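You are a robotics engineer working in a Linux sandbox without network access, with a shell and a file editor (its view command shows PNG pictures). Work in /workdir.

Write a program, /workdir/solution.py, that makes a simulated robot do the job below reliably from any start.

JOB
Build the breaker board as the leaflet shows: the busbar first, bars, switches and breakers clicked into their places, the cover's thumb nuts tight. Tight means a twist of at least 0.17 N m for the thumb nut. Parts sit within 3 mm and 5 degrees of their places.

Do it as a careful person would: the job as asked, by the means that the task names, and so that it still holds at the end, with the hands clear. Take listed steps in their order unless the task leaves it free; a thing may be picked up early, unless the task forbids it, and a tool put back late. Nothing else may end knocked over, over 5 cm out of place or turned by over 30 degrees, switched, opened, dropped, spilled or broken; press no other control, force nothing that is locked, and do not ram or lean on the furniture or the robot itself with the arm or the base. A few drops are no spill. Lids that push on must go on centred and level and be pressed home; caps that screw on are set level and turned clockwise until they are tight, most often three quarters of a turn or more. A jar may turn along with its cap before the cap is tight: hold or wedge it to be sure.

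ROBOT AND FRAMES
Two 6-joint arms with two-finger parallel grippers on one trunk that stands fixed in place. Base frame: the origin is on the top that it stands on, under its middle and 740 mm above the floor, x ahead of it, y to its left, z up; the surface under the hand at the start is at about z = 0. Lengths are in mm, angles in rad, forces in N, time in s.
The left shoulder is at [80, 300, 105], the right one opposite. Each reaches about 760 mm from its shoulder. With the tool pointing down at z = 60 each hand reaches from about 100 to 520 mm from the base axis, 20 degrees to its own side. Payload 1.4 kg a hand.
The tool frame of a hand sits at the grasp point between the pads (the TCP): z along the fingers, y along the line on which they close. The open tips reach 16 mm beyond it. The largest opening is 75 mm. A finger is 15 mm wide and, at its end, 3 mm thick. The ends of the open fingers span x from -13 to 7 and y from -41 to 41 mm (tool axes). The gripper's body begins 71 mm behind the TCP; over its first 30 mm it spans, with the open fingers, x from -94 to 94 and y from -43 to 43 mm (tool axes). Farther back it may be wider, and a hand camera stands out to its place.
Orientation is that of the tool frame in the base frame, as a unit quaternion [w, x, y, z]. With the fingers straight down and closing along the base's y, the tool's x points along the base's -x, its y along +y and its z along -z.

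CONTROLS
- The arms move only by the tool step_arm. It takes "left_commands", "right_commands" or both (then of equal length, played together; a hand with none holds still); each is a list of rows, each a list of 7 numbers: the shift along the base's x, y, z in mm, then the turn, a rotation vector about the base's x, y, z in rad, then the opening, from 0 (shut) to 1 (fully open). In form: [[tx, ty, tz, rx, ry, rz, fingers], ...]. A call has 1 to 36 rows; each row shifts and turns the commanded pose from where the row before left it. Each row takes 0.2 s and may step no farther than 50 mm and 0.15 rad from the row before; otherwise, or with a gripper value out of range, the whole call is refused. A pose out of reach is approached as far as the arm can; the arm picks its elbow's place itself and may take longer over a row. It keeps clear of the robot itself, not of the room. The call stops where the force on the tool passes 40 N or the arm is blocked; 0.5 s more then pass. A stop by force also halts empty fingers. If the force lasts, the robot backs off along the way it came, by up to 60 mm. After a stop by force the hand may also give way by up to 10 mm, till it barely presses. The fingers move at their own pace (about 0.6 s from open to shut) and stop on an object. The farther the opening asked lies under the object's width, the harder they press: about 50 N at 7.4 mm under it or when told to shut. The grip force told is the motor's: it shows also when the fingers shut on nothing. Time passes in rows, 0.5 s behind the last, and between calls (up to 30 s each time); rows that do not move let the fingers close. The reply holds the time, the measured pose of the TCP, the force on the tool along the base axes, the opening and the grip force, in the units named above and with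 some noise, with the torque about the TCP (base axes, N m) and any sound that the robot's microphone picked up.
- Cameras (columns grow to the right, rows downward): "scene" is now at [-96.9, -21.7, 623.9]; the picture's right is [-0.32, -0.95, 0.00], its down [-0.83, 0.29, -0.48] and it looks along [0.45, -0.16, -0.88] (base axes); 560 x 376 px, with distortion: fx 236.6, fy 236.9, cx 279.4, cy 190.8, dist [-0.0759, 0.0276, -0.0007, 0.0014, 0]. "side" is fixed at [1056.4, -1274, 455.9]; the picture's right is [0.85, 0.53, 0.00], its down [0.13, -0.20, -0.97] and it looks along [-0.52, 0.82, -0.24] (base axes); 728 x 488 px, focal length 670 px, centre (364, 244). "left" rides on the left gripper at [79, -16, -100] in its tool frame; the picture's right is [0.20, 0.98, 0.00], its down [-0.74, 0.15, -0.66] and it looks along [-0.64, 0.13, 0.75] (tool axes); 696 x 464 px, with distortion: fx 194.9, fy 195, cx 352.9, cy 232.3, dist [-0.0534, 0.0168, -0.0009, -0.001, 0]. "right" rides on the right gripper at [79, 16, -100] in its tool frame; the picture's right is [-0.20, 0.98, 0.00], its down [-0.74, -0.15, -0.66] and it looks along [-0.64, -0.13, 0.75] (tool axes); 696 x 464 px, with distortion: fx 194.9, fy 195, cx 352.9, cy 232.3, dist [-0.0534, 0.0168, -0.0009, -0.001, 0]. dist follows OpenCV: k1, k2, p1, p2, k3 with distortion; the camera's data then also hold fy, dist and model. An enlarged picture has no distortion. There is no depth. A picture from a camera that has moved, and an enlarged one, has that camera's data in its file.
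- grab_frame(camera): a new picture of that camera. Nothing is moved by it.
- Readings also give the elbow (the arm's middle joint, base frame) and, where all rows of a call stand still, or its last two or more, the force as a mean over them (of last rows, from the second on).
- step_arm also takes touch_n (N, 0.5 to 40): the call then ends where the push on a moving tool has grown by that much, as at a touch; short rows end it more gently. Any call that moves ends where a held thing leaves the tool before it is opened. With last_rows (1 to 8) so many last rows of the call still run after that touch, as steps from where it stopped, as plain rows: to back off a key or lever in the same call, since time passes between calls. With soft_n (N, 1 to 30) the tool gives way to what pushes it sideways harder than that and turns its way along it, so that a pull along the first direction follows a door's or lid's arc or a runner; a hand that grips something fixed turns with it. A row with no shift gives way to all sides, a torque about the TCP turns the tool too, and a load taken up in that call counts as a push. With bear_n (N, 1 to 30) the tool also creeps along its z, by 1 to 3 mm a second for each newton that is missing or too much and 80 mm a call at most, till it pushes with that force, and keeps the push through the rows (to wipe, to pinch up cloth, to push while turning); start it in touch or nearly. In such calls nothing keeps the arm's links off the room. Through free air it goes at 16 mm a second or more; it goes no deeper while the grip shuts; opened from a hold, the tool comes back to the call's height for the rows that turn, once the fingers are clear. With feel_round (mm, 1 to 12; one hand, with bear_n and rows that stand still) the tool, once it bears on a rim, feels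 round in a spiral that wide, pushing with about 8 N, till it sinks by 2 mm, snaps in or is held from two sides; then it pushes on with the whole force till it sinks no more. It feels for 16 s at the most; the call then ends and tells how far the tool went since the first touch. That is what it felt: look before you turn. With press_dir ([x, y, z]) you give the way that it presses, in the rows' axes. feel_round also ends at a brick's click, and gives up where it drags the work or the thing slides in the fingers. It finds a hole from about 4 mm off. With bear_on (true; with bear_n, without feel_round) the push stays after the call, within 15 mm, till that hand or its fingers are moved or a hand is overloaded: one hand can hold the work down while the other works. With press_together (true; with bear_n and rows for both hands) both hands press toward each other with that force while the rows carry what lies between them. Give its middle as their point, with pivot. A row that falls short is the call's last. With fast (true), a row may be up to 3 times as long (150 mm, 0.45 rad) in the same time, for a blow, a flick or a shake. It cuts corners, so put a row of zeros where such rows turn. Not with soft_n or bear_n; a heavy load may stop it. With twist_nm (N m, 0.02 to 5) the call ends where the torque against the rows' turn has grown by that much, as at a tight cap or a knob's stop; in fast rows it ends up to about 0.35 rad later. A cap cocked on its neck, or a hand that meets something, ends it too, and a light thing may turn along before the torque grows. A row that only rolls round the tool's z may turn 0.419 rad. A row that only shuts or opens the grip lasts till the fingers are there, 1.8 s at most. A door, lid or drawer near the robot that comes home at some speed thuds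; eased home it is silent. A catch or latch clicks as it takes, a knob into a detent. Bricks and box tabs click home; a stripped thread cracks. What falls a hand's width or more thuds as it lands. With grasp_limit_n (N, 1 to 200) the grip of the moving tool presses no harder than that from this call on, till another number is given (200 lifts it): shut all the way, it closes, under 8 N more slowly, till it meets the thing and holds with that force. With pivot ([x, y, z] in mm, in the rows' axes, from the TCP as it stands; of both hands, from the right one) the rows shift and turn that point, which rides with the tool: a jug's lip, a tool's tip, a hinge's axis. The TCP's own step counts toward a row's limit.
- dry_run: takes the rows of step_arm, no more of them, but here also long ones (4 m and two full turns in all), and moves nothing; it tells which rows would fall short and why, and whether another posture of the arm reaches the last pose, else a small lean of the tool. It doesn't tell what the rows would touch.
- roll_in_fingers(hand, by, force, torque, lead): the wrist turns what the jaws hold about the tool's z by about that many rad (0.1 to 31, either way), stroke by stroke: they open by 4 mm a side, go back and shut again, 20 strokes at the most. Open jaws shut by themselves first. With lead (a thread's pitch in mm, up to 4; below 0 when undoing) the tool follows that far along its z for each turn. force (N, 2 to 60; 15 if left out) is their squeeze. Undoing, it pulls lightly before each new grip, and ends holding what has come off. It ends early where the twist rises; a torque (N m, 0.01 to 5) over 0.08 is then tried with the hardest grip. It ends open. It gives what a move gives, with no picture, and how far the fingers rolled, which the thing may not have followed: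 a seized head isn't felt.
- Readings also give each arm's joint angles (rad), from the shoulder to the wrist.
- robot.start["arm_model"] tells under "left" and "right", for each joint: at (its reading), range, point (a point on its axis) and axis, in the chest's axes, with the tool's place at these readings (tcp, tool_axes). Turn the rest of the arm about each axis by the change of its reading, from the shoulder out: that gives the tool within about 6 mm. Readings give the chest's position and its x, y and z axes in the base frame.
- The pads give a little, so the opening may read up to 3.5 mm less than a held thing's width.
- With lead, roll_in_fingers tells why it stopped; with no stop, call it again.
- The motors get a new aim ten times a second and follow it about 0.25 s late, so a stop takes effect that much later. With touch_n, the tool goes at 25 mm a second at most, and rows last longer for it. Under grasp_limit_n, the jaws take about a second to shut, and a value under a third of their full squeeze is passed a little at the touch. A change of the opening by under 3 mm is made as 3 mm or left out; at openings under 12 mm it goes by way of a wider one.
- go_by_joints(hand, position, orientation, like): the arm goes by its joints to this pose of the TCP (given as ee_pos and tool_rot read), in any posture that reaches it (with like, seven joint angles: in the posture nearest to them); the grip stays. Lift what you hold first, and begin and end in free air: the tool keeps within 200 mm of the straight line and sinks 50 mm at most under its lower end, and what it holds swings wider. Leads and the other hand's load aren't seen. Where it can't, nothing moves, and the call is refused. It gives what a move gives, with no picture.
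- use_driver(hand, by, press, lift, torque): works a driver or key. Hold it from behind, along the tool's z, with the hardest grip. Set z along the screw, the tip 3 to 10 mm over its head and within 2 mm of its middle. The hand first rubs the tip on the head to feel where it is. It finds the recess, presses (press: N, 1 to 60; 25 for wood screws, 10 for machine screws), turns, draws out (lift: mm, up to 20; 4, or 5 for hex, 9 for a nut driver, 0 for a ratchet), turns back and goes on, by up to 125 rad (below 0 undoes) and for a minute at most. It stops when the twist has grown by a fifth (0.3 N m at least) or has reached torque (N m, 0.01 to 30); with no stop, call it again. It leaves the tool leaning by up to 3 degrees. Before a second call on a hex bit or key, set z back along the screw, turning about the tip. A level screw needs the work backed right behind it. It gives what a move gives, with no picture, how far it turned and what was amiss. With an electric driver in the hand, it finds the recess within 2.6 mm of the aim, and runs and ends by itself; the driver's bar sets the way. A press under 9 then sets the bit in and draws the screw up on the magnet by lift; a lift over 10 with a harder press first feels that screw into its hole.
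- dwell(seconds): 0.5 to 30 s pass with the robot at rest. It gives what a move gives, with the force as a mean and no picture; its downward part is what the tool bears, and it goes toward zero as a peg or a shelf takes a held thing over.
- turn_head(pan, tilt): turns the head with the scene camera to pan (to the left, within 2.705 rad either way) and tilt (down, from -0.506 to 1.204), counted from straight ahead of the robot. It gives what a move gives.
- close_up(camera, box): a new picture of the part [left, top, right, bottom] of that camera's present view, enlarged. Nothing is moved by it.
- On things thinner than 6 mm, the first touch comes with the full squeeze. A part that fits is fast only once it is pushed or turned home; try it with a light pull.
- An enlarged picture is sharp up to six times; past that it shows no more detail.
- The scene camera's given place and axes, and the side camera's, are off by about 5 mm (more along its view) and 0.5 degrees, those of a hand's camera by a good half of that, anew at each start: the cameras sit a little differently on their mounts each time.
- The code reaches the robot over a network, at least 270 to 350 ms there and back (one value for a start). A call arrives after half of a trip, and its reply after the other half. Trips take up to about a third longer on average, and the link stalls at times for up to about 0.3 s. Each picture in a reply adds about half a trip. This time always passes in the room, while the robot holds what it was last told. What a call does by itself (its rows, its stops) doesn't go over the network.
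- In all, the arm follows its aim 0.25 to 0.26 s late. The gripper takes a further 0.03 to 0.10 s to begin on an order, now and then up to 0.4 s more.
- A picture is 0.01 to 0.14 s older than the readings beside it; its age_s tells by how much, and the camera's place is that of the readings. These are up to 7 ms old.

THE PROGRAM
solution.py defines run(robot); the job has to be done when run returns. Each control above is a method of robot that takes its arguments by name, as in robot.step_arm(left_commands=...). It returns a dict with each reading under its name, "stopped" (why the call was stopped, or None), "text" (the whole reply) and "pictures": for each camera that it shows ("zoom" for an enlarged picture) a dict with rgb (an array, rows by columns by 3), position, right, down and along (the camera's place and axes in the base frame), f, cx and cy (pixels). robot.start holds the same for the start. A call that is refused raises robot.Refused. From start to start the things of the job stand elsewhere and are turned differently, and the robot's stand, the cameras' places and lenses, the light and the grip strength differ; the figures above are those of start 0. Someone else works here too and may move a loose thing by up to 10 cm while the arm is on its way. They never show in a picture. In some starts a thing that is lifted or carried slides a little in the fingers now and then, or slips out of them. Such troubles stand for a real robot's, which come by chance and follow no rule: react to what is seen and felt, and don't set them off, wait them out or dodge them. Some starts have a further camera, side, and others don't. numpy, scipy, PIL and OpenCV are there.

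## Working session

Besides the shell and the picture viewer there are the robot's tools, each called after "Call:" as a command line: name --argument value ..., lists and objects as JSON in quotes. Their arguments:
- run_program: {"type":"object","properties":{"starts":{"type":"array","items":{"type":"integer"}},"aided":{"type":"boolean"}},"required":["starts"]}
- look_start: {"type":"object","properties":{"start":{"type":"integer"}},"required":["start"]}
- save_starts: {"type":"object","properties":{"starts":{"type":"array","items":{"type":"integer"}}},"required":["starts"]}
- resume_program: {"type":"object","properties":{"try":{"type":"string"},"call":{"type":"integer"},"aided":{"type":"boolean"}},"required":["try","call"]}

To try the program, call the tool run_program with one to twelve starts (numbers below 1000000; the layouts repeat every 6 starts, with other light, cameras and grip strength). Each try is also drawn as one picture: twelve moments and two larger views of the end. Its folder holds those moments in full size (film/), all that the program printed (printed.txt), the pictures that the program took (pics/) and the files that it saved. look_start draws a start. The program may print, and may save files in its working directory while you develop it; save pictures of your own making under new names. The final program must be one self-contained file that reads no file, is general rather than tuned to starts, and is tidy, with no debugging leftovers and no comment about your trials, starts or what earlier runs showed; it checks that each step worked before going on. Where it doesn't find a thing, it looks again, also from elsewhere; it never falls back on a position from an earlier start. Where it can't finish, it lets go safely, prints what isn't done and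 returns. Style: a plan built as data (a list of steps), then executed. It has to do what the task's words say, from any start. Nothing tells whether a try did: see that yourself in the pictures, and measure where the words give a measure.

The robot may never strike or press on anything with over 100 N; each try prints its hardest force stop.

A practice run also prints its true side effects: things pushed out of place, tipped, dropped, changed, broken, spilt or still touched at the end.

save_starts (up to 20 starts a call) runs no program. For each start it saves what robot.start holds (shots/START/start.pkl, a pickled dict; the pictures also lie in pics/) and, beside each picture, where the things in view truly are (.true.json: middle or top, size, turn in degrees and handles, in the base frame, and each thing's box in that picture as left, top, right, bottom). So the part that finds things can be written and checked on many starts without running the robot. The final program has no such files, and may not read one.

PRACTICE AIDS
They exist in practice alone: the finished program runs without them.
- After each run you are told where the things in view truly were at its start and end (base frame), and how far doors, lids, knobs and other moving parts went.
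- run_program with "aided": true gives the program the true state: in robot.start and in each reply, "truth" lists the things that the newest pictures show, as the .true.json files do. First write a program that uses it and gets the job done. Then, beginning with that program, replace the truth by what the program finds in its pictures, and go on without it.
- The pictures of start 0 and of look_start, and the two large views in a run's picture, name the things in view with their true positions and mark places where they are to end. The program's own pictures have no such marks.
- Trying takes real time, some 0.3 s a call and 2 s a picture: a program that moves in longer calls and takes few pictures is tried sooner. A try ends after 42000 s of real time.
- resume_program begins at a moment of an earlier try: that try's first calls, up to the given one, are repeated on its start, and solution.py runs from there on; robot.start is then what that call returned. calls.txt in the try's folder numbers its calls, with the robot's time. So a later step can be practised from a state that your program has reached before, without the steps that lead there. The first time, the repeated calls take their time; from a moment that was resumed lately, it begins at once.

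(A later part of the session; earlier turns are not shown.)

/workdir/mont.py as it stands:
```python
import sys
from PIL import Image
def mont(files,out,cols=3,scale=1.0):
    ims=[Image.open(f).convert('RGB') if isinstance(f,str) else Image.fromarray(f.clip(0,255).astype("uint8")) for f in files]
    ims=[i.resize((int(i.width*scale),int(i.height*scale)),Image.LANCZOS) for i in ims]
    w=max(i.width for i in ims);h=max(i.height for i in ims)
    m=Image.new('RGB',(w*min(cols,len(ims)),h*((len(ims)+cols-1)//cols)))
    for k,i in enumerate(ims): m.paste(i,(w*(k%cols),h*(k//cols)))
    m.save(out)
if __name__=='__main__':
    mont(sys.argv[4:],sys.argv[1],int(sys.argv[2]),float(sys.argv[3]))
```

Call:
run_program --starts '[48,49,50,51,52,53,54,55,56,57,58,59]' --aided true

```text
start 48: the program ran to its end; ended at 2512 s after 1490 calls; force stops 0; side effects: none; picture: runs/030_start48/film.png
truly, at the start (base frame, mm): comb busbar middle [437.0, -408.0, 10.0], turned -21.0 degrees; breaker board cover middle [661.0, -305.0, 41.0], turned -43.0 degrees; blue neutral bar middle [491.0, -336.0, 10.0], turned -57.0 degrees; green earth bar middle [594.0, -419.0, 10.0], turned -34.0 degrees; black main switch middle [326.0, 147.0, 37.0], turned -11.0 degrees; orange safety switch middle [213.0, -238.0, 37.0], turned -66.0 degrees; red breaker middle [219.0, -54.0, 37.0], turned -54.0 degrees; yellow breaker middle [360.0, 1.0, 37.0], turned -58.0 degrees; yellow breaker middle [123.0, 44.0, 37.0], turned -71.0 degrees; blue breaker middle [126.0, -107.0, 37.0], turned -72.0 degrees; blue breaker middle [220.0, 194.0, 37.0], turned -43.0 degrees; green breaker middle [335.0, 50.0, 37.0], turned -49.0 degrees; thumb nut middle [300.0,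 -280.0, 9.0], turned -62.0 degrees; thumb nut middle [367.0, -284.0, 9.0], turned -48.0 degrees; torch middle [297.0, 410.0, 22.0], turned -25.0 degrees; leaflet middle [639.0, 34.0, 133.0], turned -44.0 degrees
truly, at the end (base frame, mm): comb busbar middle [384.0, -182.0, 14.0], turned -45.0 degrees; breaker board cover middle [411.0, -155.0, 55.0], turned -45.0 degrees; blue neutral bar middle [421.0, -76.0, 28.0], turned -44.0 degrees; green earth bar middle [489.0, -144.0, 28.0], turned -45.0 degrees; black main switch middle [359.0, -105.0, 62.0], turned -45.0 degrees; orange safety switch middle [385.0, -130.0, 62.0], turned -45.0 degrees; red breaker middle [404.0, -149.0, 62.0], turned -45.0 degrees; yellow breaker middle [416.0, -162.0, 62.0], turned -45.0 degrees; yellow breaker middle [429.0, -175.0, 62.0], turned -45.0 degrees; blue breaker middle [442.0, -187.0, 62.0], turned -45.0 degrees; blue breaker middle [455.0, -200.0, 62.0], turned -45.0 degrees; green breaker middle [467.0, -213.0, 62.0], turned -45.0 degrees; thumb nut middle [294.0, -127.0, 86.0], turned -45.0 degrees; thumb nut middle [526.0, -184.0, 86.0], turned -173.0 degrees; torch middle [297.0, 410.0, 22.0], turned -25.0 degrees; leaflet middle [639.0, 34.0, 133.0], turned -44.0 degrees
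why None
calls 1490 pics 448 sim 2512s real 2524s cpu 163s built 14

start 49: the program ran to its end; ended at 1160 s after 827 calls; force stops 0; side effects: none; picture: runs/030_start49/film.png
truly, at the start (base frame, mm): comb busbar middle [339.0, -476.0, 10.0], turned -59.0 degrees; breaker board cover middle [636.0, -340.0, 41.0], turned -42.0 degrees; blue neutral bar middle [468.0, -399.0, 10.0], turned -45.0 degrees; green earth bar middle [534.0, -513.0, 10.0], turned -39.0 degrees; black main switch middle [251.0, 72.0, 37.0], turned -30.0 degrees; orange safety switch middle [128.0, -158.0, 37.0], turned -37.0 degrees; red breaker middle [36.0, -86.0, 37.0], turned -53.0 degrees; yellow breaker middle [200.0, -57.0, 37.0], turned -27.0 degrees; yellow breaker middle [59.0, 113.0, 37.0], turned -73.0 degrees; blue breaker middle [240.0, -100.0, 37.0], turned -28.0 degrees; blue breaker middle [111.0, -2.0, 37.0], turned -29.0 degrees; green breaker middle [184.0, 124.0, 37.0], turned -67.0 degrees; thumb nut middle [266.0, -270.0, 9.0], turned -37.0 degrees; thumb nut middle [320.0, -323.0, 9.0], turned -39.0 degrees; torch middle [262.0, 375.0, 22.0], turned -25.0 degrees; leaflet middle [648.0, -26.0, 133.0], turned -46.0 degrees
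truly, at the end (base frame, mm): comb busbar middle [349.0, -218.0, 14.0], turned -45.0 degrees; breaker board cover middle [636.0, -340.0, 41.0], turned -42.0 degrees; blue neutral bar middle [386.0, -112.0, 28.0], turned -45.0 degrees; green earth bar middle [454.0, -180.0, 28.0], turned -45.0 degrees; black main switch middle [324.0, -140.0, 62.0], turned -45.0 degrees; orange safety switch middle [349.0, -165.0, 62.0], turned -45.0 degrees; red breaker middle [368.0, -185.0, 62.0], turned -45.0 degrees; yellow breaker middle [381.0, -197.0, 62.0], turned -45.0 degrees; yellow breaker middle [394.0, -210.0, 62.0], turned -45.0 degrees; blue breaker middle [419.0, -235.0, 62.0], turned -45.0 degrees; blue breaker middle [407.0, -223.0, 62.0], turned -45.0 degrees; green breaker middle [192.0, 171.0, 9.0], turned 171.0 degrees; thumb nut middle [266.0, -270.0, 9.0], turned -37.0 degrees; thumb nut middle [320.0, -323.0, 9.0], turned -39.0 degrees; torch middle [262.0, 375.0, 22.0], turned -25.0 degrees; leaflet middle [648.0, -26.0, 133.0], turned -46.0 degrees
[658] TROUBLE a part has slipped out of the fingers
[695] TROUBLE no green breaker is in sight
[728] TROUBLE no green breaker is in sight
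[761] TROUBLE no green breaker is in sight
[794] TROUBLE no green breaker is in sight
[827] TROUBLE no green breaker is in sight
calls 827 pics 402 sim 1155s real 1272s cpu 139s built 10

start 50: the program ran to its end; ended at 1363 s after 845 calls; force stops 0; side effects: none; picture: runs/030_start50/film.png
truly, at the start (base frame, mm): comb busbar middle [376.0, -443.0, 10.0], turned -40.0 degrees; breaker board cover middle [665.0, -325.0, 41.0], turned -51.0 degrees; blue neutral bar middle [430.0, -337.0, 10.0], turned -37.0 degrees; green earth bar middle [556.0, -447.0, 10.0], turned -52.0 degrees; black main switch middle [261.0, 43.0, 37.0], turned -41.0 degrees; orange safety switch middle [213.0, -216.0, 37.0], turned -62.0 degrees; red breaker middle [110.0, 21.0, 37.0], turned -65.0 degrees; yellow breaker middle [375.0, 37.0, 37.0], turned -46.0 degrees; yellow breaker middle [58.0, 90.0, 37.0], turned -66.0 degrees; blue breaker middle [153.0, -20.0, 37.0], turned -31.0 degrees; blue breaker middle [278.0, 195.0, 37.0], turned -63.0 degrees; green breaker middle [354.0, 105.0, 37.0], turned -45.0 degrees; thumb nut middle [288.0, -248.0, 9.0], turned -64.0 degrees; thumb nut middle [353.0, -311.0, 9.0], turned -60.0 degrees; torch middle [297.0, 410.0, 22.0], turned -25.0 degrees; leaflet middle [638.0, 48.0, 133.0], turned -46.0 degrees
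truly, at the end (base frame, mm): comb busbar middle [384.0, -181.0, 14.0], turned -45.0 degrees; breaker board cover middle [665.0, -325.0, 41.0], turned -51.0 degrees; blue neutral bar middle [421.0, -76.0, 28.0], turned -45.0 degrees; green earth bar middle [489.0, -144.0, 28.0], turned -45.0 degrees; black main switch middle [359.0, -105.0, 62.0], turned -45.0 degrees; orange safety switch middle [385.0, -130.0, 62.0], turned -45.0 degrees; red breaker middle [404.0, -149.0, 62.0], turned -45.0 degrees; yellow breaker middle [416.0, -162.0, 62.0], turned -45.0 degrees; yellow breaker middle [429.0, -175.0, 62.0], turned -45.0 degrees; blue breaker middle [442.0, -187.0, 62.0], turned -45.0 degrees; blue breaker middle [455.0, -200.0, 62.0], turned -45.0 degrees; green breaker middle [467.0, -213.0, 62.0], turned -45.0 degrees; thumb nut middle [288.0, -248.0, 9.0], turned -64.0 degrees; thumb nut middle [353.0, -311.0, 9.0], turned -60.0 degrees; torch middle [297.0, 410.0, 22.0], turned -25.0 degrees; leaflet middle [638.0, 48.0, 133.0], turned -46.0 degrees
[131] TROUBLE the fingers missed the green earth bar
[798] TROUBLE the cover cannot be grasped
[812] TROUBLE the cover cannot be grasped
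[823] TROUBLE the cover cannot be grasped
[834] TROUBLE the cover cannot be grasped
[845] TROUBLE the cover cannot be grasped
calls 845 pics 340 sim 1357s real 1420s cpu 150s built 11

start 51: the program ran to its end; ended at 2297 s after 1355 calls; force stops 0; side effects: none; picture: runs/030_start51/film.png
truly, at the start (base frame, mm): comb busbar middle [418.0, -408.0, 10.0], turned -59.0 degrees; breaker board cover middle [700.0, -302.0, 41.0], turned -52.0 degrees; blue neutral bar middle [506.0, -327.0, 10.0], turned -72.0 degrees; green earth bar middle [575.0, -491.0, 10.0], turned -14.0 degrees; black main switch middle [353.0, 155.0, 37.0], turned -73.0 degrees; orange safety switch middle [176.0, -94.0, 37.0], turned -67.0 degrees; red breaker middle [133.0, 23.0, 37.0], turned -64.0 degrees; yellow breaker middle [402.0, 74.0, 37.0], turned -40.0 degrees; yellow breaker middle [84.0, -78.0, 37.0], turned -41.0 degrees; blue breaker middle [240.0, 24.0, 37.0], turned -28.0 degrees; blue breaker middle [120.0, 130.0, 37.0], turned -67.0 degrees; green breaker middle [202.0, 101.0, 37.0], turned -59.0 degrees; thumb nut middle [259.0, -195.0, 9.0], turned -23.0 degrees; thumb nut middle [280.0, -247.0, 9.0], turned -27.0 degrees; torch middle [297.0, 410.0, 22.0], turned -25.0 degrees; leaflet middle [656.0, 61.0, 133.0], turned -46.0 degrees
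truly, at the end (base frame, mm): comb busbar middle [383.0, -181.0, 14.0], turned -45.0 degrees; breaker board cover middle [411.0, -155.0, 55.0], turned -45.0 degrees; blue neutral bar middle [421.0, -76.0, 28.0], turned -45.0 degrees; green earth bar middle [489.0, -144.0, 28.0], turned -45.0 degrees; black main switch middle [359.0, -105.0, 62.0], turned -45.0 degrees; orange safety switch middle [385.0, -130.0, 62.0], turned -45.0 degrees; red breaker middle [404.0, -149.0, 62.0], turned -45.0 degrees; yellow breaker middle [429.0, -175.0, 62.0], turned -45.0 degrees; yellow breaker middle [416.0, -162.0, 62.0], turned -45.0 degrees; blue breaker middle [442.0, -187.0, 62.0], turned -45.0 degrees; blue breaker middle [455.0, -200.0, 62.0], turned -45.0 degrees; green breaker middle [467.0, -213.0, 62.0], turned -45.0 degrees; thumb nut middle [526.0, -184.0, 86.0], turned -137.0 degrees; thumb nut middle [294.0, -127.0, 86.0], turned -12.0 degrees; torch middle [297.0, 410.0, 22.0], turned -25.0 degrees; leaflet middle [656.0, 61.0, 133.0], turned -46.0 degrees
[993] TROUBLE the hand does not reach there
[994] TROUBLE a part has slipped out of the fingers
why None
calls 1355 pics 488 sim 2297s real 2221s cpu 158s built 14

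start 52: the program ran to its end; ended at 2347 s after 1434 calls; force stops 0; side effects: none; picture: runs/030_start52/film.png
truly, at the start (base frame, mm): comb busbar middle [410.0, -455.0, 10.0], turned -76.0 degrees; breaker board cover middle [675.0, -326.0, 41.0], turned -45.0 degrees; blue neutral bar middle [496.0, -322.0, 10.0], turned -52.0 degrees; green earth bar middle [567.0, -396.0, 10.0], turned -73.0 degrees; black main switch middle [302.0, 95.0, 37.0], turned -63.0 degrees; orange safety switch middle [176.0, -131.0, 37.0], turned -34.0 degrees; red breaker middle [117.0, 18.0, 37.0], turned -65.0 degrees; yellow breaker middle [347.0, 23.0, 37.0], turned -73.0 degrees; yellow breaker middle [67.0, 110.0, 37.0], turned -11.0 degrees; blue breaker middle [97.0, -111.0, 37.0], turned -46.0 degrees; blue breaker middle [166.0, -4.0, 37.0], turned -43.0 degrees; green breaker middle [213.0, 140.0, 37.0], turned -41.0 degrees; thumb nut middle [275.0, -78.0, 9.0], turned -57.0 degrees; thumb nut middle [297.0, -233.0, 9.0], turned -47.0 degrees; torch middle [297.0, 410.0, 22.0], turned -25.0 degrees; leaflet middle [700.0, -44.0, 133.0], turned -47.0 degrees
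truly, at the end (base frame, mm): comb busbar middle [384.0, -181.0, 14.0], turned -45.0 degrees; breaker board cover middle [411.0, -155.0, 55.0], turned -45.0 degrees; blue neutral bar middle [421.0, -76.0, 28.0], turned -45.0 degrees; green earth bar middle [489.0, -144.0, 28.0], turned -45.0 degrees; black main switch middle [359.0, -105.0, 62.0], turned -45.0 degrees; orange safety switch middle [385.0, -130.0, 62.0], turned -45.0 degrees; red breaker middle [404.0, -149.0, 62.0], turned -45.0 degrees; yellow breaker middle [416.0, -162.0, 62.0], turned -45.0 degrees; yellow breaker middle [429.0, -175.0, 62.0], turned -45.0 degrees; blue breaker middle [455.0, -200.0, 62.0], turned -45.0 degrees; blue breaker middle [442.0, -187.0, 62.0], turned -45.0 degrees; green breaker middle [467.0, -213.0, 62.0], turned -45.0 degrees; thumb nut middle [526.0, -184.0, 86.0], turned -89.0 degrees; thumb nut middle [294.0, -127.0, 86.0], turned -21.0 degrees; torch middle [297.0, 410.0, 22.0], turned -25.0 degrees
[562] TROUBLE the arm was stopped on its way
why None
calls 1434 pics 456 sim 2346s real 2410s cpu 161s built 14

start 53: the program ran to its end; ended at 267 s after 148 calls; force stops 0; side effects: none; picture: runs/030_start53/film.png
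truly, at the start (base frame, mm): comb busbar middle [472.0, -414.0, 10.0], turned -22.0 degrees; breaker board cover middle [673.0, -363.0, 41.0], turned -47.0 degrees; blue neutral bar middle [502.0, -354.0, 10.0], turned -45.0 degrees; green earth bar middle [596.0, -449.0, 10.0], turned -49.0 degrees; black main switch middle [388.0, 103.0, 37.0], turned -14.0 degrees; orange safety switch middle [193.0, -221.0, 37.0], turned -75.0 degrees; red breaker middle [133.0, 12.0, 37.0], turned -58.0 degrees; yellow breaker middle [257.0, -43.0, 37.0], turned -45.0 degrees; yellow breaker middle [49.0, 95.0, 37.0], turned -30.0 degrees; blue breaker middle [189.0, -6.0, 37.0], turned -47.0 degrees; blue breaker middle [135.0, 103.0, 37.0], turned -60.0 degrees; green breaker middle [243.0, 146.0, 37.0], turned -74.0 degrees; thumb nut middle [302.0, -237.0, 9.0], turned -45.0 degrees; thumb nut middle [323.0, -296.0, 9.0], turned -54.0 degrees; torch middle [297.0, 410.0, 22.0], turned -25.0 degrees; leaflet middle [739.0, -100.0, 133.0], turned -49.0 degrees
truly, at the end (base frame, mm): comb busbar middle [384.0, -182.0, 14.0], turned -45.0 degrees; breaker board cover middle [673.0, -363.0, 41.0], turned -47.0 degrees; blue neutral bar middle [526.0, -420.0, 10.0], turned -45.0 degrees; green earth bar middle [596.0, -449.0, 10.0], turned -49.0 degrees; black main switch middle [388.0, 103.0, 37.0], turned -14.0 degrees; orange safety switch middle [193.0, -221.0, 37.0], turned -75.0 degrees; red breaker middle [133.0, 12.0, 37.0], turned -58.0 degrees; yellow breaker middle [257.0, -43.0, 37.0], turned -45.0 degrees; yellow breaker middle [49.0, 95.0, 37.0], turned -30.0 degrees; blue breaker middle [189.0, -6.0, 37.0], turned -47.0 degrees; blue breaker middle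 [135.0, 103.0, 37.0], turned -60.0 degrees; green breaker middle [243.0, 146.0, 37.0], turned -74.0 degrees; thumb nut middle [302.0, -237.0, 9.0], turned -45.0 degrees; thumb nut middle [323.0, -296.0, 9.0], turned -54.0 degrees; torch middle [297.0, 410.0, 22.0], turned -25.0 degrees
[90] TROUBLE the blue neutral bar is not where it was
[104] TROUBLE the blue neutral bar cannot be grasped
[115] TROUBLE the blue neutral bar cannot be grasped
[126] TROUBLE the blue neutral bar cannot be grasped
[137] TROUBLE the blue neutral bar cannot be grasped
[148] TROUBLE the blue neutral bar cannot be grasped
calls 148 pics 94 sim 262s real 506s cpu 140s built 1

start 54: the program ran to its end; ended at 2182 s after 1281 calls; force stops 0; side effects: none; picture: runs/030_start54/film.png
truly, at the start (base frame, mm): comb busbar middle [437.0, -408.0, 10.0], turned -21.0 degrees; breaker board cover middle [661.0, -305.0, 41.0], turned -43.0 degrees; blue neutral bar middle [491.0, -336.0, 10.0], turned -57.0 degrees; green earth bar middle [594.0, -419.0, 10.0], turned -34.0 degrees; black main switch middle [326.0, 147.0, 37.0], turned -11.0 degrees; orange safety switch middle [213.0, -238.0, 37.0], turned -66.0 degrees; red breaker middle [219.0, -54.0, 37.0], turned -54.0 degrees; yellow breaker middle [360.0, 1.0, 37.0], turned -58.0 degrees; yellow breaker middle [123.0, 44.0, 37.0], turned -71.0 degrees; blue breaker middle [126.0, -107.0, 37.0], turned -72.0 degrees; blue breaker middle [220.0, 194.0, 37.0], turned -43.0 degrees; green breaker middle [335.0, 50.0, 37.0], turned -49.0 degrees; thumb nut middle [300.0, -280.0, 9.0], turned -62.0 degrees; thumb nut middle [367.0, -284.0, 9.0], turned -48.0 degrees; torch middle [297.0, 410.0, 22.0], turned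 -25.0 degrees; leaflet middle [639.0, 34.0, 133.0], turned -44.0 degrees
truly, at the end (base frame, mm): comb busbar middle [384.0, -182.0, 14.0], turned -45.0 degrees; breaker board cover middle [410.0, -154.0, 55.0], turned -45.0 degrees; blue neutral bar middle [421.0, -76.0, 28.0], turned -45.0 degrees; green earth bar middle [489.0, -144.0, 28.0], turned -45.0 degrees; black main switch middle [359.0, -105.0, 62.0], turned -45.0 degrees; orange safety switch middle [385.0, -130.0, 62.0], turned -45.0 degrees; red breaker middle [404.0, -149.0, 62.0], turned -45.0 degrees; yellow breaker middle [416.0, -162.0, 62.0], turned -45.0 degrees; yellow breaker middle [429.0, -175.0, 62.0], turned -45.0 degrees; blue breaker middle [442.0, -187.0, 62.0], turned -45.0 degrees; blue breaker middle [455.0, -200.0, 62.0], turned -45.0 degrees; green breaker middle [467.0, -213.0, 62.0], turned -45.0 degrees; thumb nut middle [294.0, -127.0, 86.0], turned -57.0 degrees; thumb nut middle [526.0, -184.0, 86.0], turned -128.0 degrees; torch middle [297.0, 410.0, 22.0], turned -25.0 degrees; leaflet middle [639.0, 34.0, 133.0], turned -44.0 degrees
[277] TROUBLE a part has slipped out of the fingers
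why None
calls 1281 pics 471 sim 2181s real 2122s cpu 168s built 14

start 55: the program ran to its end; ended at 1852 s after 1108 calls; force stops 0; side effects: none; picture: runs/030_start55/film.png
truly, at the start (base frame, mm): comb busbar middle [339.0, -476.0, 10.0], turned -59.0 degrees; breaker board cover middle [636.0, -340.0, 41.0], turned -42.0 degrees; blue neutral bar middle [468.0, -399.0, 10.0], turned -45.0 degrees; green earth bar middle [534.0, -513.0, 10.0], turned -39.0 degrees; black main switch middle [251.0, 72.0, 37.0], turned -30.0 degrees; orange safety switch middle [128.0, -158.0, 37.0], turned -37.0 degrees; red breaker middle [36.0, -86.0, 37.0], turned -53.0 degrees; yellow breaker middle [200.0, -57.0, 37.0], turned -27.0 degrees; yellow breaker middle [59.0, 113.0, 37.0], turned -73.0 degrees; blue breaker middle [240.0, -100.0, 37.0], turned -28.0 degrees; blue breaker middle [111.0, -2.0, 37.0], turned -29.0 degrees; green breaker middle [184.0, 124.0, 37.0], turned -67.0 degrees; thumb nut middle [266.0, -270.0, 9.0], turned -37.0 degrees; thumb nut middle [320.0, -323.0, 9.0], turned -39.0 degrees; torch middle [262.0, 375.0, 22.0], turned -25.0 degrees; leaflet middle [648.0, -26.0, 133.0], turned -46.0 degrees
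truly, at the end (base frame, mm): comb busbar middle [349.0, -217.0, 14.0], turned -45.0 degrees; breaker board cover middle [375.0, -190.0, 55.0], turned -45.0 degrees; blue neutral bar middle [386.0, -112.0, 28.0], turned -45.0 degrees; green earth bar middle [454.0, -180.0, 28.0], turned -45.0 degrees; black main switch middle [324.0, -140.0, 62.0], turned -46.0 degrees; orange safety switch middle [349.0, -165.0, 62.0], turned -45.0 degrees; red breaker middle [368.0, -185.0, 62.0], turned -45.0 degrees; yellow breaker middle [381.0, -197.0, 62.0], turned -45.0 degrees; yellow breaker middle [394.0, -210.0, 62.0], turned -45.0 degrees; blue breaker middle [419.0, -235.0, 62.0], turned -45.0 degrees; blue breaker middle [407.0, -223.0, 62.0], turned -45.0 degrees; green breaker middle [432.0, -248.0, 62.0], turned -45.0 degrees; thumb nut middle [491.0, -219.0, 86.0], turned 168.0 degrees; thumb nut middle [259.0, -163.0, 86.0], turned -162.0 degrees; torch middle [262.0, 375.0, 22.0], turned -25.0 degrees; leaflet middle [648.0, -26.0, 133.0], turned -46.0 degrees
[941] TROUBLE the thumb nut is not where it was
why None
calls 1108 pics 383 sim 1852s real 1861s cpu 133s built 14

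start 56: the program ran to its end; ended at 1916 s after 1141 calls; force stops 0; side effects: none; picture: runs/030_start56/film.png
truly, at the start (base frame, mm): comb busbar middle [376.0, -443.0, 10.0], turned -40.0 degrees; breaker board cover middle [665.0, -325.0, 41.0], turned -51.0 degrees; blue neutral bar middle [430.0, -337.0, 10.0], turned -37.0 degrees; green earth bar middle [556.0, -447.0, 10.0], turned -52.0 degrees; black main switch middle [261.0, 43.0, 37.0], turned -41.0 degrees; orange safety switch middle [213.0, -216.0, 37.0], turned -62.0 degrees; red breaker middle [110.0, 21.0, 37.0], turned -65.0 degrees; yellow breaker middle [375.0, 37.0, 37.0], turned -46.0 degrees; yellow breaker middle [58.0, 90.0, 37.0], turned -66.0 degrees; blue breaker middle [153.0, -20.0, 37.0], turned -31.0 degrees; blue breaker middle [278.0, 195.0, 37.0], turned -63.0 degrees; green breaker middle [354.0, 105.0, 37.0], turned -45.0 degrees; thumb nut middle [288.0, -248.0, 9.0], turned -64.0 degrees; thumb nut middle [353.0, -311.0, 9.0], turned -60.0 degrees; torch middle [297.0, 410.0, 22.0], turned -25.0 degrees; leaflet middle [638.0, 48.0, 133.0], turned -46.0 degrees
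truly, at the end (base frame, mm): comb busbar middle [384.0, -181.0, 14.0], turned -45.0 degrees; breaker board cover middle [411.0, -155.0, 55.0], turned -45.0 degrees; blue neutral bar middle [421.0, -76.0, 28.0], turned -45.0 degrees; green earth bar middle [489.0, -144.0, 28.0], turned -45.0 degrees; black main switch middle [359.0, -105.0, 62.0], turned -45.0 degrees; orange safety switch middle [385.0, -130.0, 62.0], turned -45.0 degrees; red breaker middle [404.0, -149.0, 62.0], turned -45.0 degrees; yellow breaker middle [416.0, -162.0, 62.0], turned -45.0 degrees; yellow breaker middle [429.0, -175.0, 62.0], turned -45.0 degrees; blue breaker middle [442.0, -187.0, 62.0], turned -45.0 degrees; blue breaker middle [455.0, -200.0, 62.0], turned -45.0 degrees; green breaker middle [467.0, -213.0, 62.0], turned -45.0 degrees; thumb nut middle [526.0, -184.0, 86.0], turned -143.0 degrees; thumb nut middle [294.0, -127.0, 86.0], turned -43.0 degrees; torch middle [297.0, 410.0, 22.0], turned -25.0 degrees; leaflet middle [638.0, 48.0, 133.0], turned -46.0 degrees
why None
calls 1141 pics 396 sim 1916s real 1882s cpu 135s built 14

start 57: the program ran to its end; ended at 514 s after 361 calls; force stops 0; side effects: none; picture: runs/030_start57/film.png
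truly, at the start (base frame, mm): comb busbar middle [418.0, -408.0, 10.0], turned -59.0 degrees; breaker board cover middle [700.0, -302.0, 41.0], turned -52.0 degrees; blue neutral bar middle [506.0, -327.0, 10.0], turned -72.0 degrees; green earth bar middle [575.0, -491.0, 10.0], turned -14.0 degrees; black main switch middle [353.0, 155.0, 37.0], turned -73.0 degrees; orange safety switch middle [176.0, -94.0, 37.0], turned -67.0 degrees; red breaker middle [133.0, 23.0, 37.0], turned -64.0 degrees; yellow breaker middle [402.0, 74.0, 37.0], turned -40.0 degrees; yellow breaker middle [84.0, -78.0, 37.0], turned -41.0 degrees; blue breaker middle [240.0, 24.0, 37.0], turned -28.0 degrees; blue breaker middle [120.0, 130.0, 37.0], turned -67.0 degrees; green breaker middle [202.0, 101.0, 37.0], turned -59.0 degrees; thumb nut middle [259.0, -195.0, 9.0], turned -23.0 degrees; thumb nut middle [280.0, -247.0, 9.0], turned -27.0 degrees; torch middle [297.0, 410.0, 22.0], turned -25.0 degrees; leaflet middle [656.0, 61.0, 133.0], turned -46.0 degrees
truly, at the end (base frame, mm): comb busbar middle [385.0, -182.0, 14.0], turned -45.0 degrees; breaker board cover middle [700.0, -302.0, 41.0], turned -52.0 degrees; blue neutral bar middle [421.0, -76.0, 28.0], turned -45.0 degrees; green earth bar middle [489.0, -144.0, 28.0], turned -45.0 degrees; black main switch middle [340.0, 197.0, 18.0], turned 95.0 degrees; orange safety switch middle [176.0, -94.0, 37.0], turned -67.0 degrees; red breaker middle [133.0, 23.0, 37.0], turned -64.0 degrees; yellow breaker middle [402.0, 74.0, 37.0], turned -40.0 degrees; yellow breaker middle [84.0, -78.0, 37.0], turned -41.0 degrees; blue breaker middle [240.0, 24.0, 37.0], turned -28.0 degrees; blue breaker middle [120.0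, 130.0, 37.0], turned -67.0 degrees; green breaker middle [202.0, 101.0, 37.0], turned -59.0 degrees; thumb nut middle [259.0, -195.0, 9.0], turned -23.0 degrees; thumb nut middle [280.0, -247.0, 9.0], turned -27.0 degrees; torch middle [297.0, 410.0, 22.0], turned -25.0 degrees; leaflet middle [656.0, 61.0, 133.0], turned -46.0 degrees
[193] TROUBLE a part has slipped out of the fingers
[229] TROUBLE no black main switch is in sight
[262] TROUBLE no black main switch is in sight
[295] TROUBLE no black main switch is in sight
[328] TROUBLE no black main switch is in sight
[361] TROUBLE no black main switch is in sight
calls 361 pics 231 sim 509s real 733s cpu 159s built 3

start 58: the program ran to its end; ended at 731 s after 498 calls; force stops 0; side effects: none; picture: runs/030_start58/film.png
truly, at the start (base frame, mm): comb busbar middle [410.0, -455.0, 10.0], turned -76.0 degrees; breaker board cover middle [675.0, -326.0, 41.0], turned -45.0 degrees; blue neutral bar middle [496.0, -322.0, 10.0], turned -52.0 degrees; green earth bar middle [567.0, -396.0, 10.0], turned -73.0 degrees; black main switch middle [302.0, 95.0, 37.0], turned -63.0 degrees; orange safety switch middle [176.0, -131.0, 37.0], turned -34.0 degrees; red breaker middle [117.0, 18.0, 37.0], turned -65.0 degrees; yellow breaker middle [347.0, 23.0, 37.0], turned -73.0 degrees; yellow breaker middle [67.0, 110.0, 37.0], turned -11.0 degrees; blue breaker middle [97.0, -111.0, 37.0], turned -46.0 degrees; blue breaker middle [166.0, -4.0, 37.0], turned -43.0 degrees; green breaker middle [213.0, 140.0, 37.0], turned -41.0 degrees; thumb nut middle [275.0, -78.0, 9.0], turned -57.0 degrees; thumb nut middle [297.0, -233.0, 9.0], turned -47.0 degrees; torch middle [297.0,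 410.0, 22.0], turned -25.0 degrees; leaflet middle [700.0, -44.0, 133.0], turned -47.0 degrees
truly, at the end (base frame, mm): comb busbar middle [384.0, -182.0, 14.0], turned -45.0 degrees; breaker board cover middle [675.0, -326.0, 41.0], turned -45.0 degrees; blue neutral bar middle [421.0, -76.0, 28.0], turned -45.0 degrees; green earth bar middle [489.0, -144.0, 28.0], turned -45.0 degrees; black main switch middle [359.0, -105.0, 62.0], turned -45.0 degrees; orange safety switch middle [204.0, -138.0, 18.0], turned 103.0 degrees; red breaker middle [117.0, 18.0, 37.0], turned -65.0 degrees; yellow breaker middle [347.0, 23.0, 37.0], turned -73.0 degrees; yellow breaker middle [67.0, 110.0, 37.0], turned -11.0 degrees; blue breaker middle [97.0, -111.0, 37.0], turned -46.0 degrees; blue breaker middle [166.0, -4.0, 37.0], turned -43.0 degrees; green breaker middle [213.0, 140.0, 37.0], turned -41.0 degrees; thumb nut middle [275.0, -78.0, 9.0], turned -57.0 degrees; thumb nut middle [297.0, -233.0, 9.0], turned -47.0 degrees; torch middle [297.0, 410.0, 22.0], turned -25.0 degrees
[329] TROUBLE a part has slipped out of the fingers
[366] TROUBLE no orange safety switch is in sight
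[399] TROUBLE no orange safety switch is in sight
[432] TROUBLE no orange safety switch is in sight
[465] TROUBLE no orange safety switch is in sight
[498] TROUBLE no orange safety switch is in sight
calls 498 pics 270 sim 726s real 906s cpu 178s built 4

start 59: the program ran to its end; ended at 1500 s after 970 calls; force stops 3, the hardest at 48 N; side effects: none; picture: runs/030_start59/film.png
truly, at the start (base frame, mm): comb busbar middle [472.0, -414.0, 10.0], turned -22.0 degrees; breaker board cover middle [673.0, -363.0, 41.0], turned -47.0 degrees; blue neutral bar middle [502.0, -354.0, 10.0], turned -45.0 degrees; green earth bar middle [596.0, -449.0, 10.0], turned -49.0 degrees; black main switch middle [388.0, 103.0, 37.0], turned -14.0 degrees; orange safety switch middle [193.0, -221.0, 37.0], turned -75.0 degrees; red breaker middle [133.0, 12.0, 37.0], turned -58.0 degrees; yellow breaker middle [257.0, -43.0, 37.0], turned -45.0 degrees; yellow breaker middle [49.0, 95.0, 37.0], turned -30.0 degrees; blue breaker middle [189.0, -6.0, 37.0], turned -47.0 degrees; blue breaker middle [135.0, 103.0, 37.0], turned -60.0 degrees; green breaker middle [243.0, 146.0, 37.0], turned -74.0 degrees; thumb nut middle [302.0, -237.0, 9.0], turned -45.0 degrees; thumb nut middle [323.0, -296.0, 9.0], turned -54.0 degrees; torch middle [297.0, 410.0, 22.0], turned -25.0 degrees; leaflet middle [739.0, -100.0, 133.0], turned -49.0 degrees
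truly, at the end (base frame, mm): comb busbar middle [384.0, -181.0, 14.0], turned -45.0 degrees; breaker board cover middle [673.0, -363.0, 41.0], turned -47.0 degrees; blue neutral bar middle [421.0, -76.0, 28.0], turned -45.0 degrees; green earth bar middle [489.0, -144.0, 28.0], turned -45.0 degrees; black main switch middle [359.0, -105.0, 62.0], turned -45.0 degrees; orange safety switch middle [385.0, -130.0, 62.0], turned -45.0 degrees; red breaker middle [404.0, -149.0, 62.0], turned -45.0 degrees; yellow breaker middle [416.0, -162.0, 62.0], turned -45.0 degrees; yellow breaker middle [429.0, -175.0, 62.0], turned -45.0 degrees; blue breaker middle [442.0, -187.0, 62.0], turned -45.0 degrees; blue breaker middle [455.0, -200.0, 62.0], turned -45.0 degrees; green breaker middle [202.0, 106.0, 9.0], turned -36.0 degrees; thumb nut middle [302.0, -237.0, 9.0], turned -45.0 degrees; thumb nut middle [323.0, -296.0, 9.0], turned -54.0 degrees; torch middle [297.0, 410.0, 22.0], turned -25.0 degrees
[229] TROUBLE the arm was stopped on its way
[340] TROUBLE the fingers missed the orange safety switch
[820] TROUBLE a part has slipped out of the fingers
[900] TROUBLE a part has slipped out of the fingers
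[937] TROUBLE no green breaker is in sight
[970] TROUBLE no green breaker is in sight
calls 970 pics 418 sim 1495s real 1539s cpu 168s built 10
```

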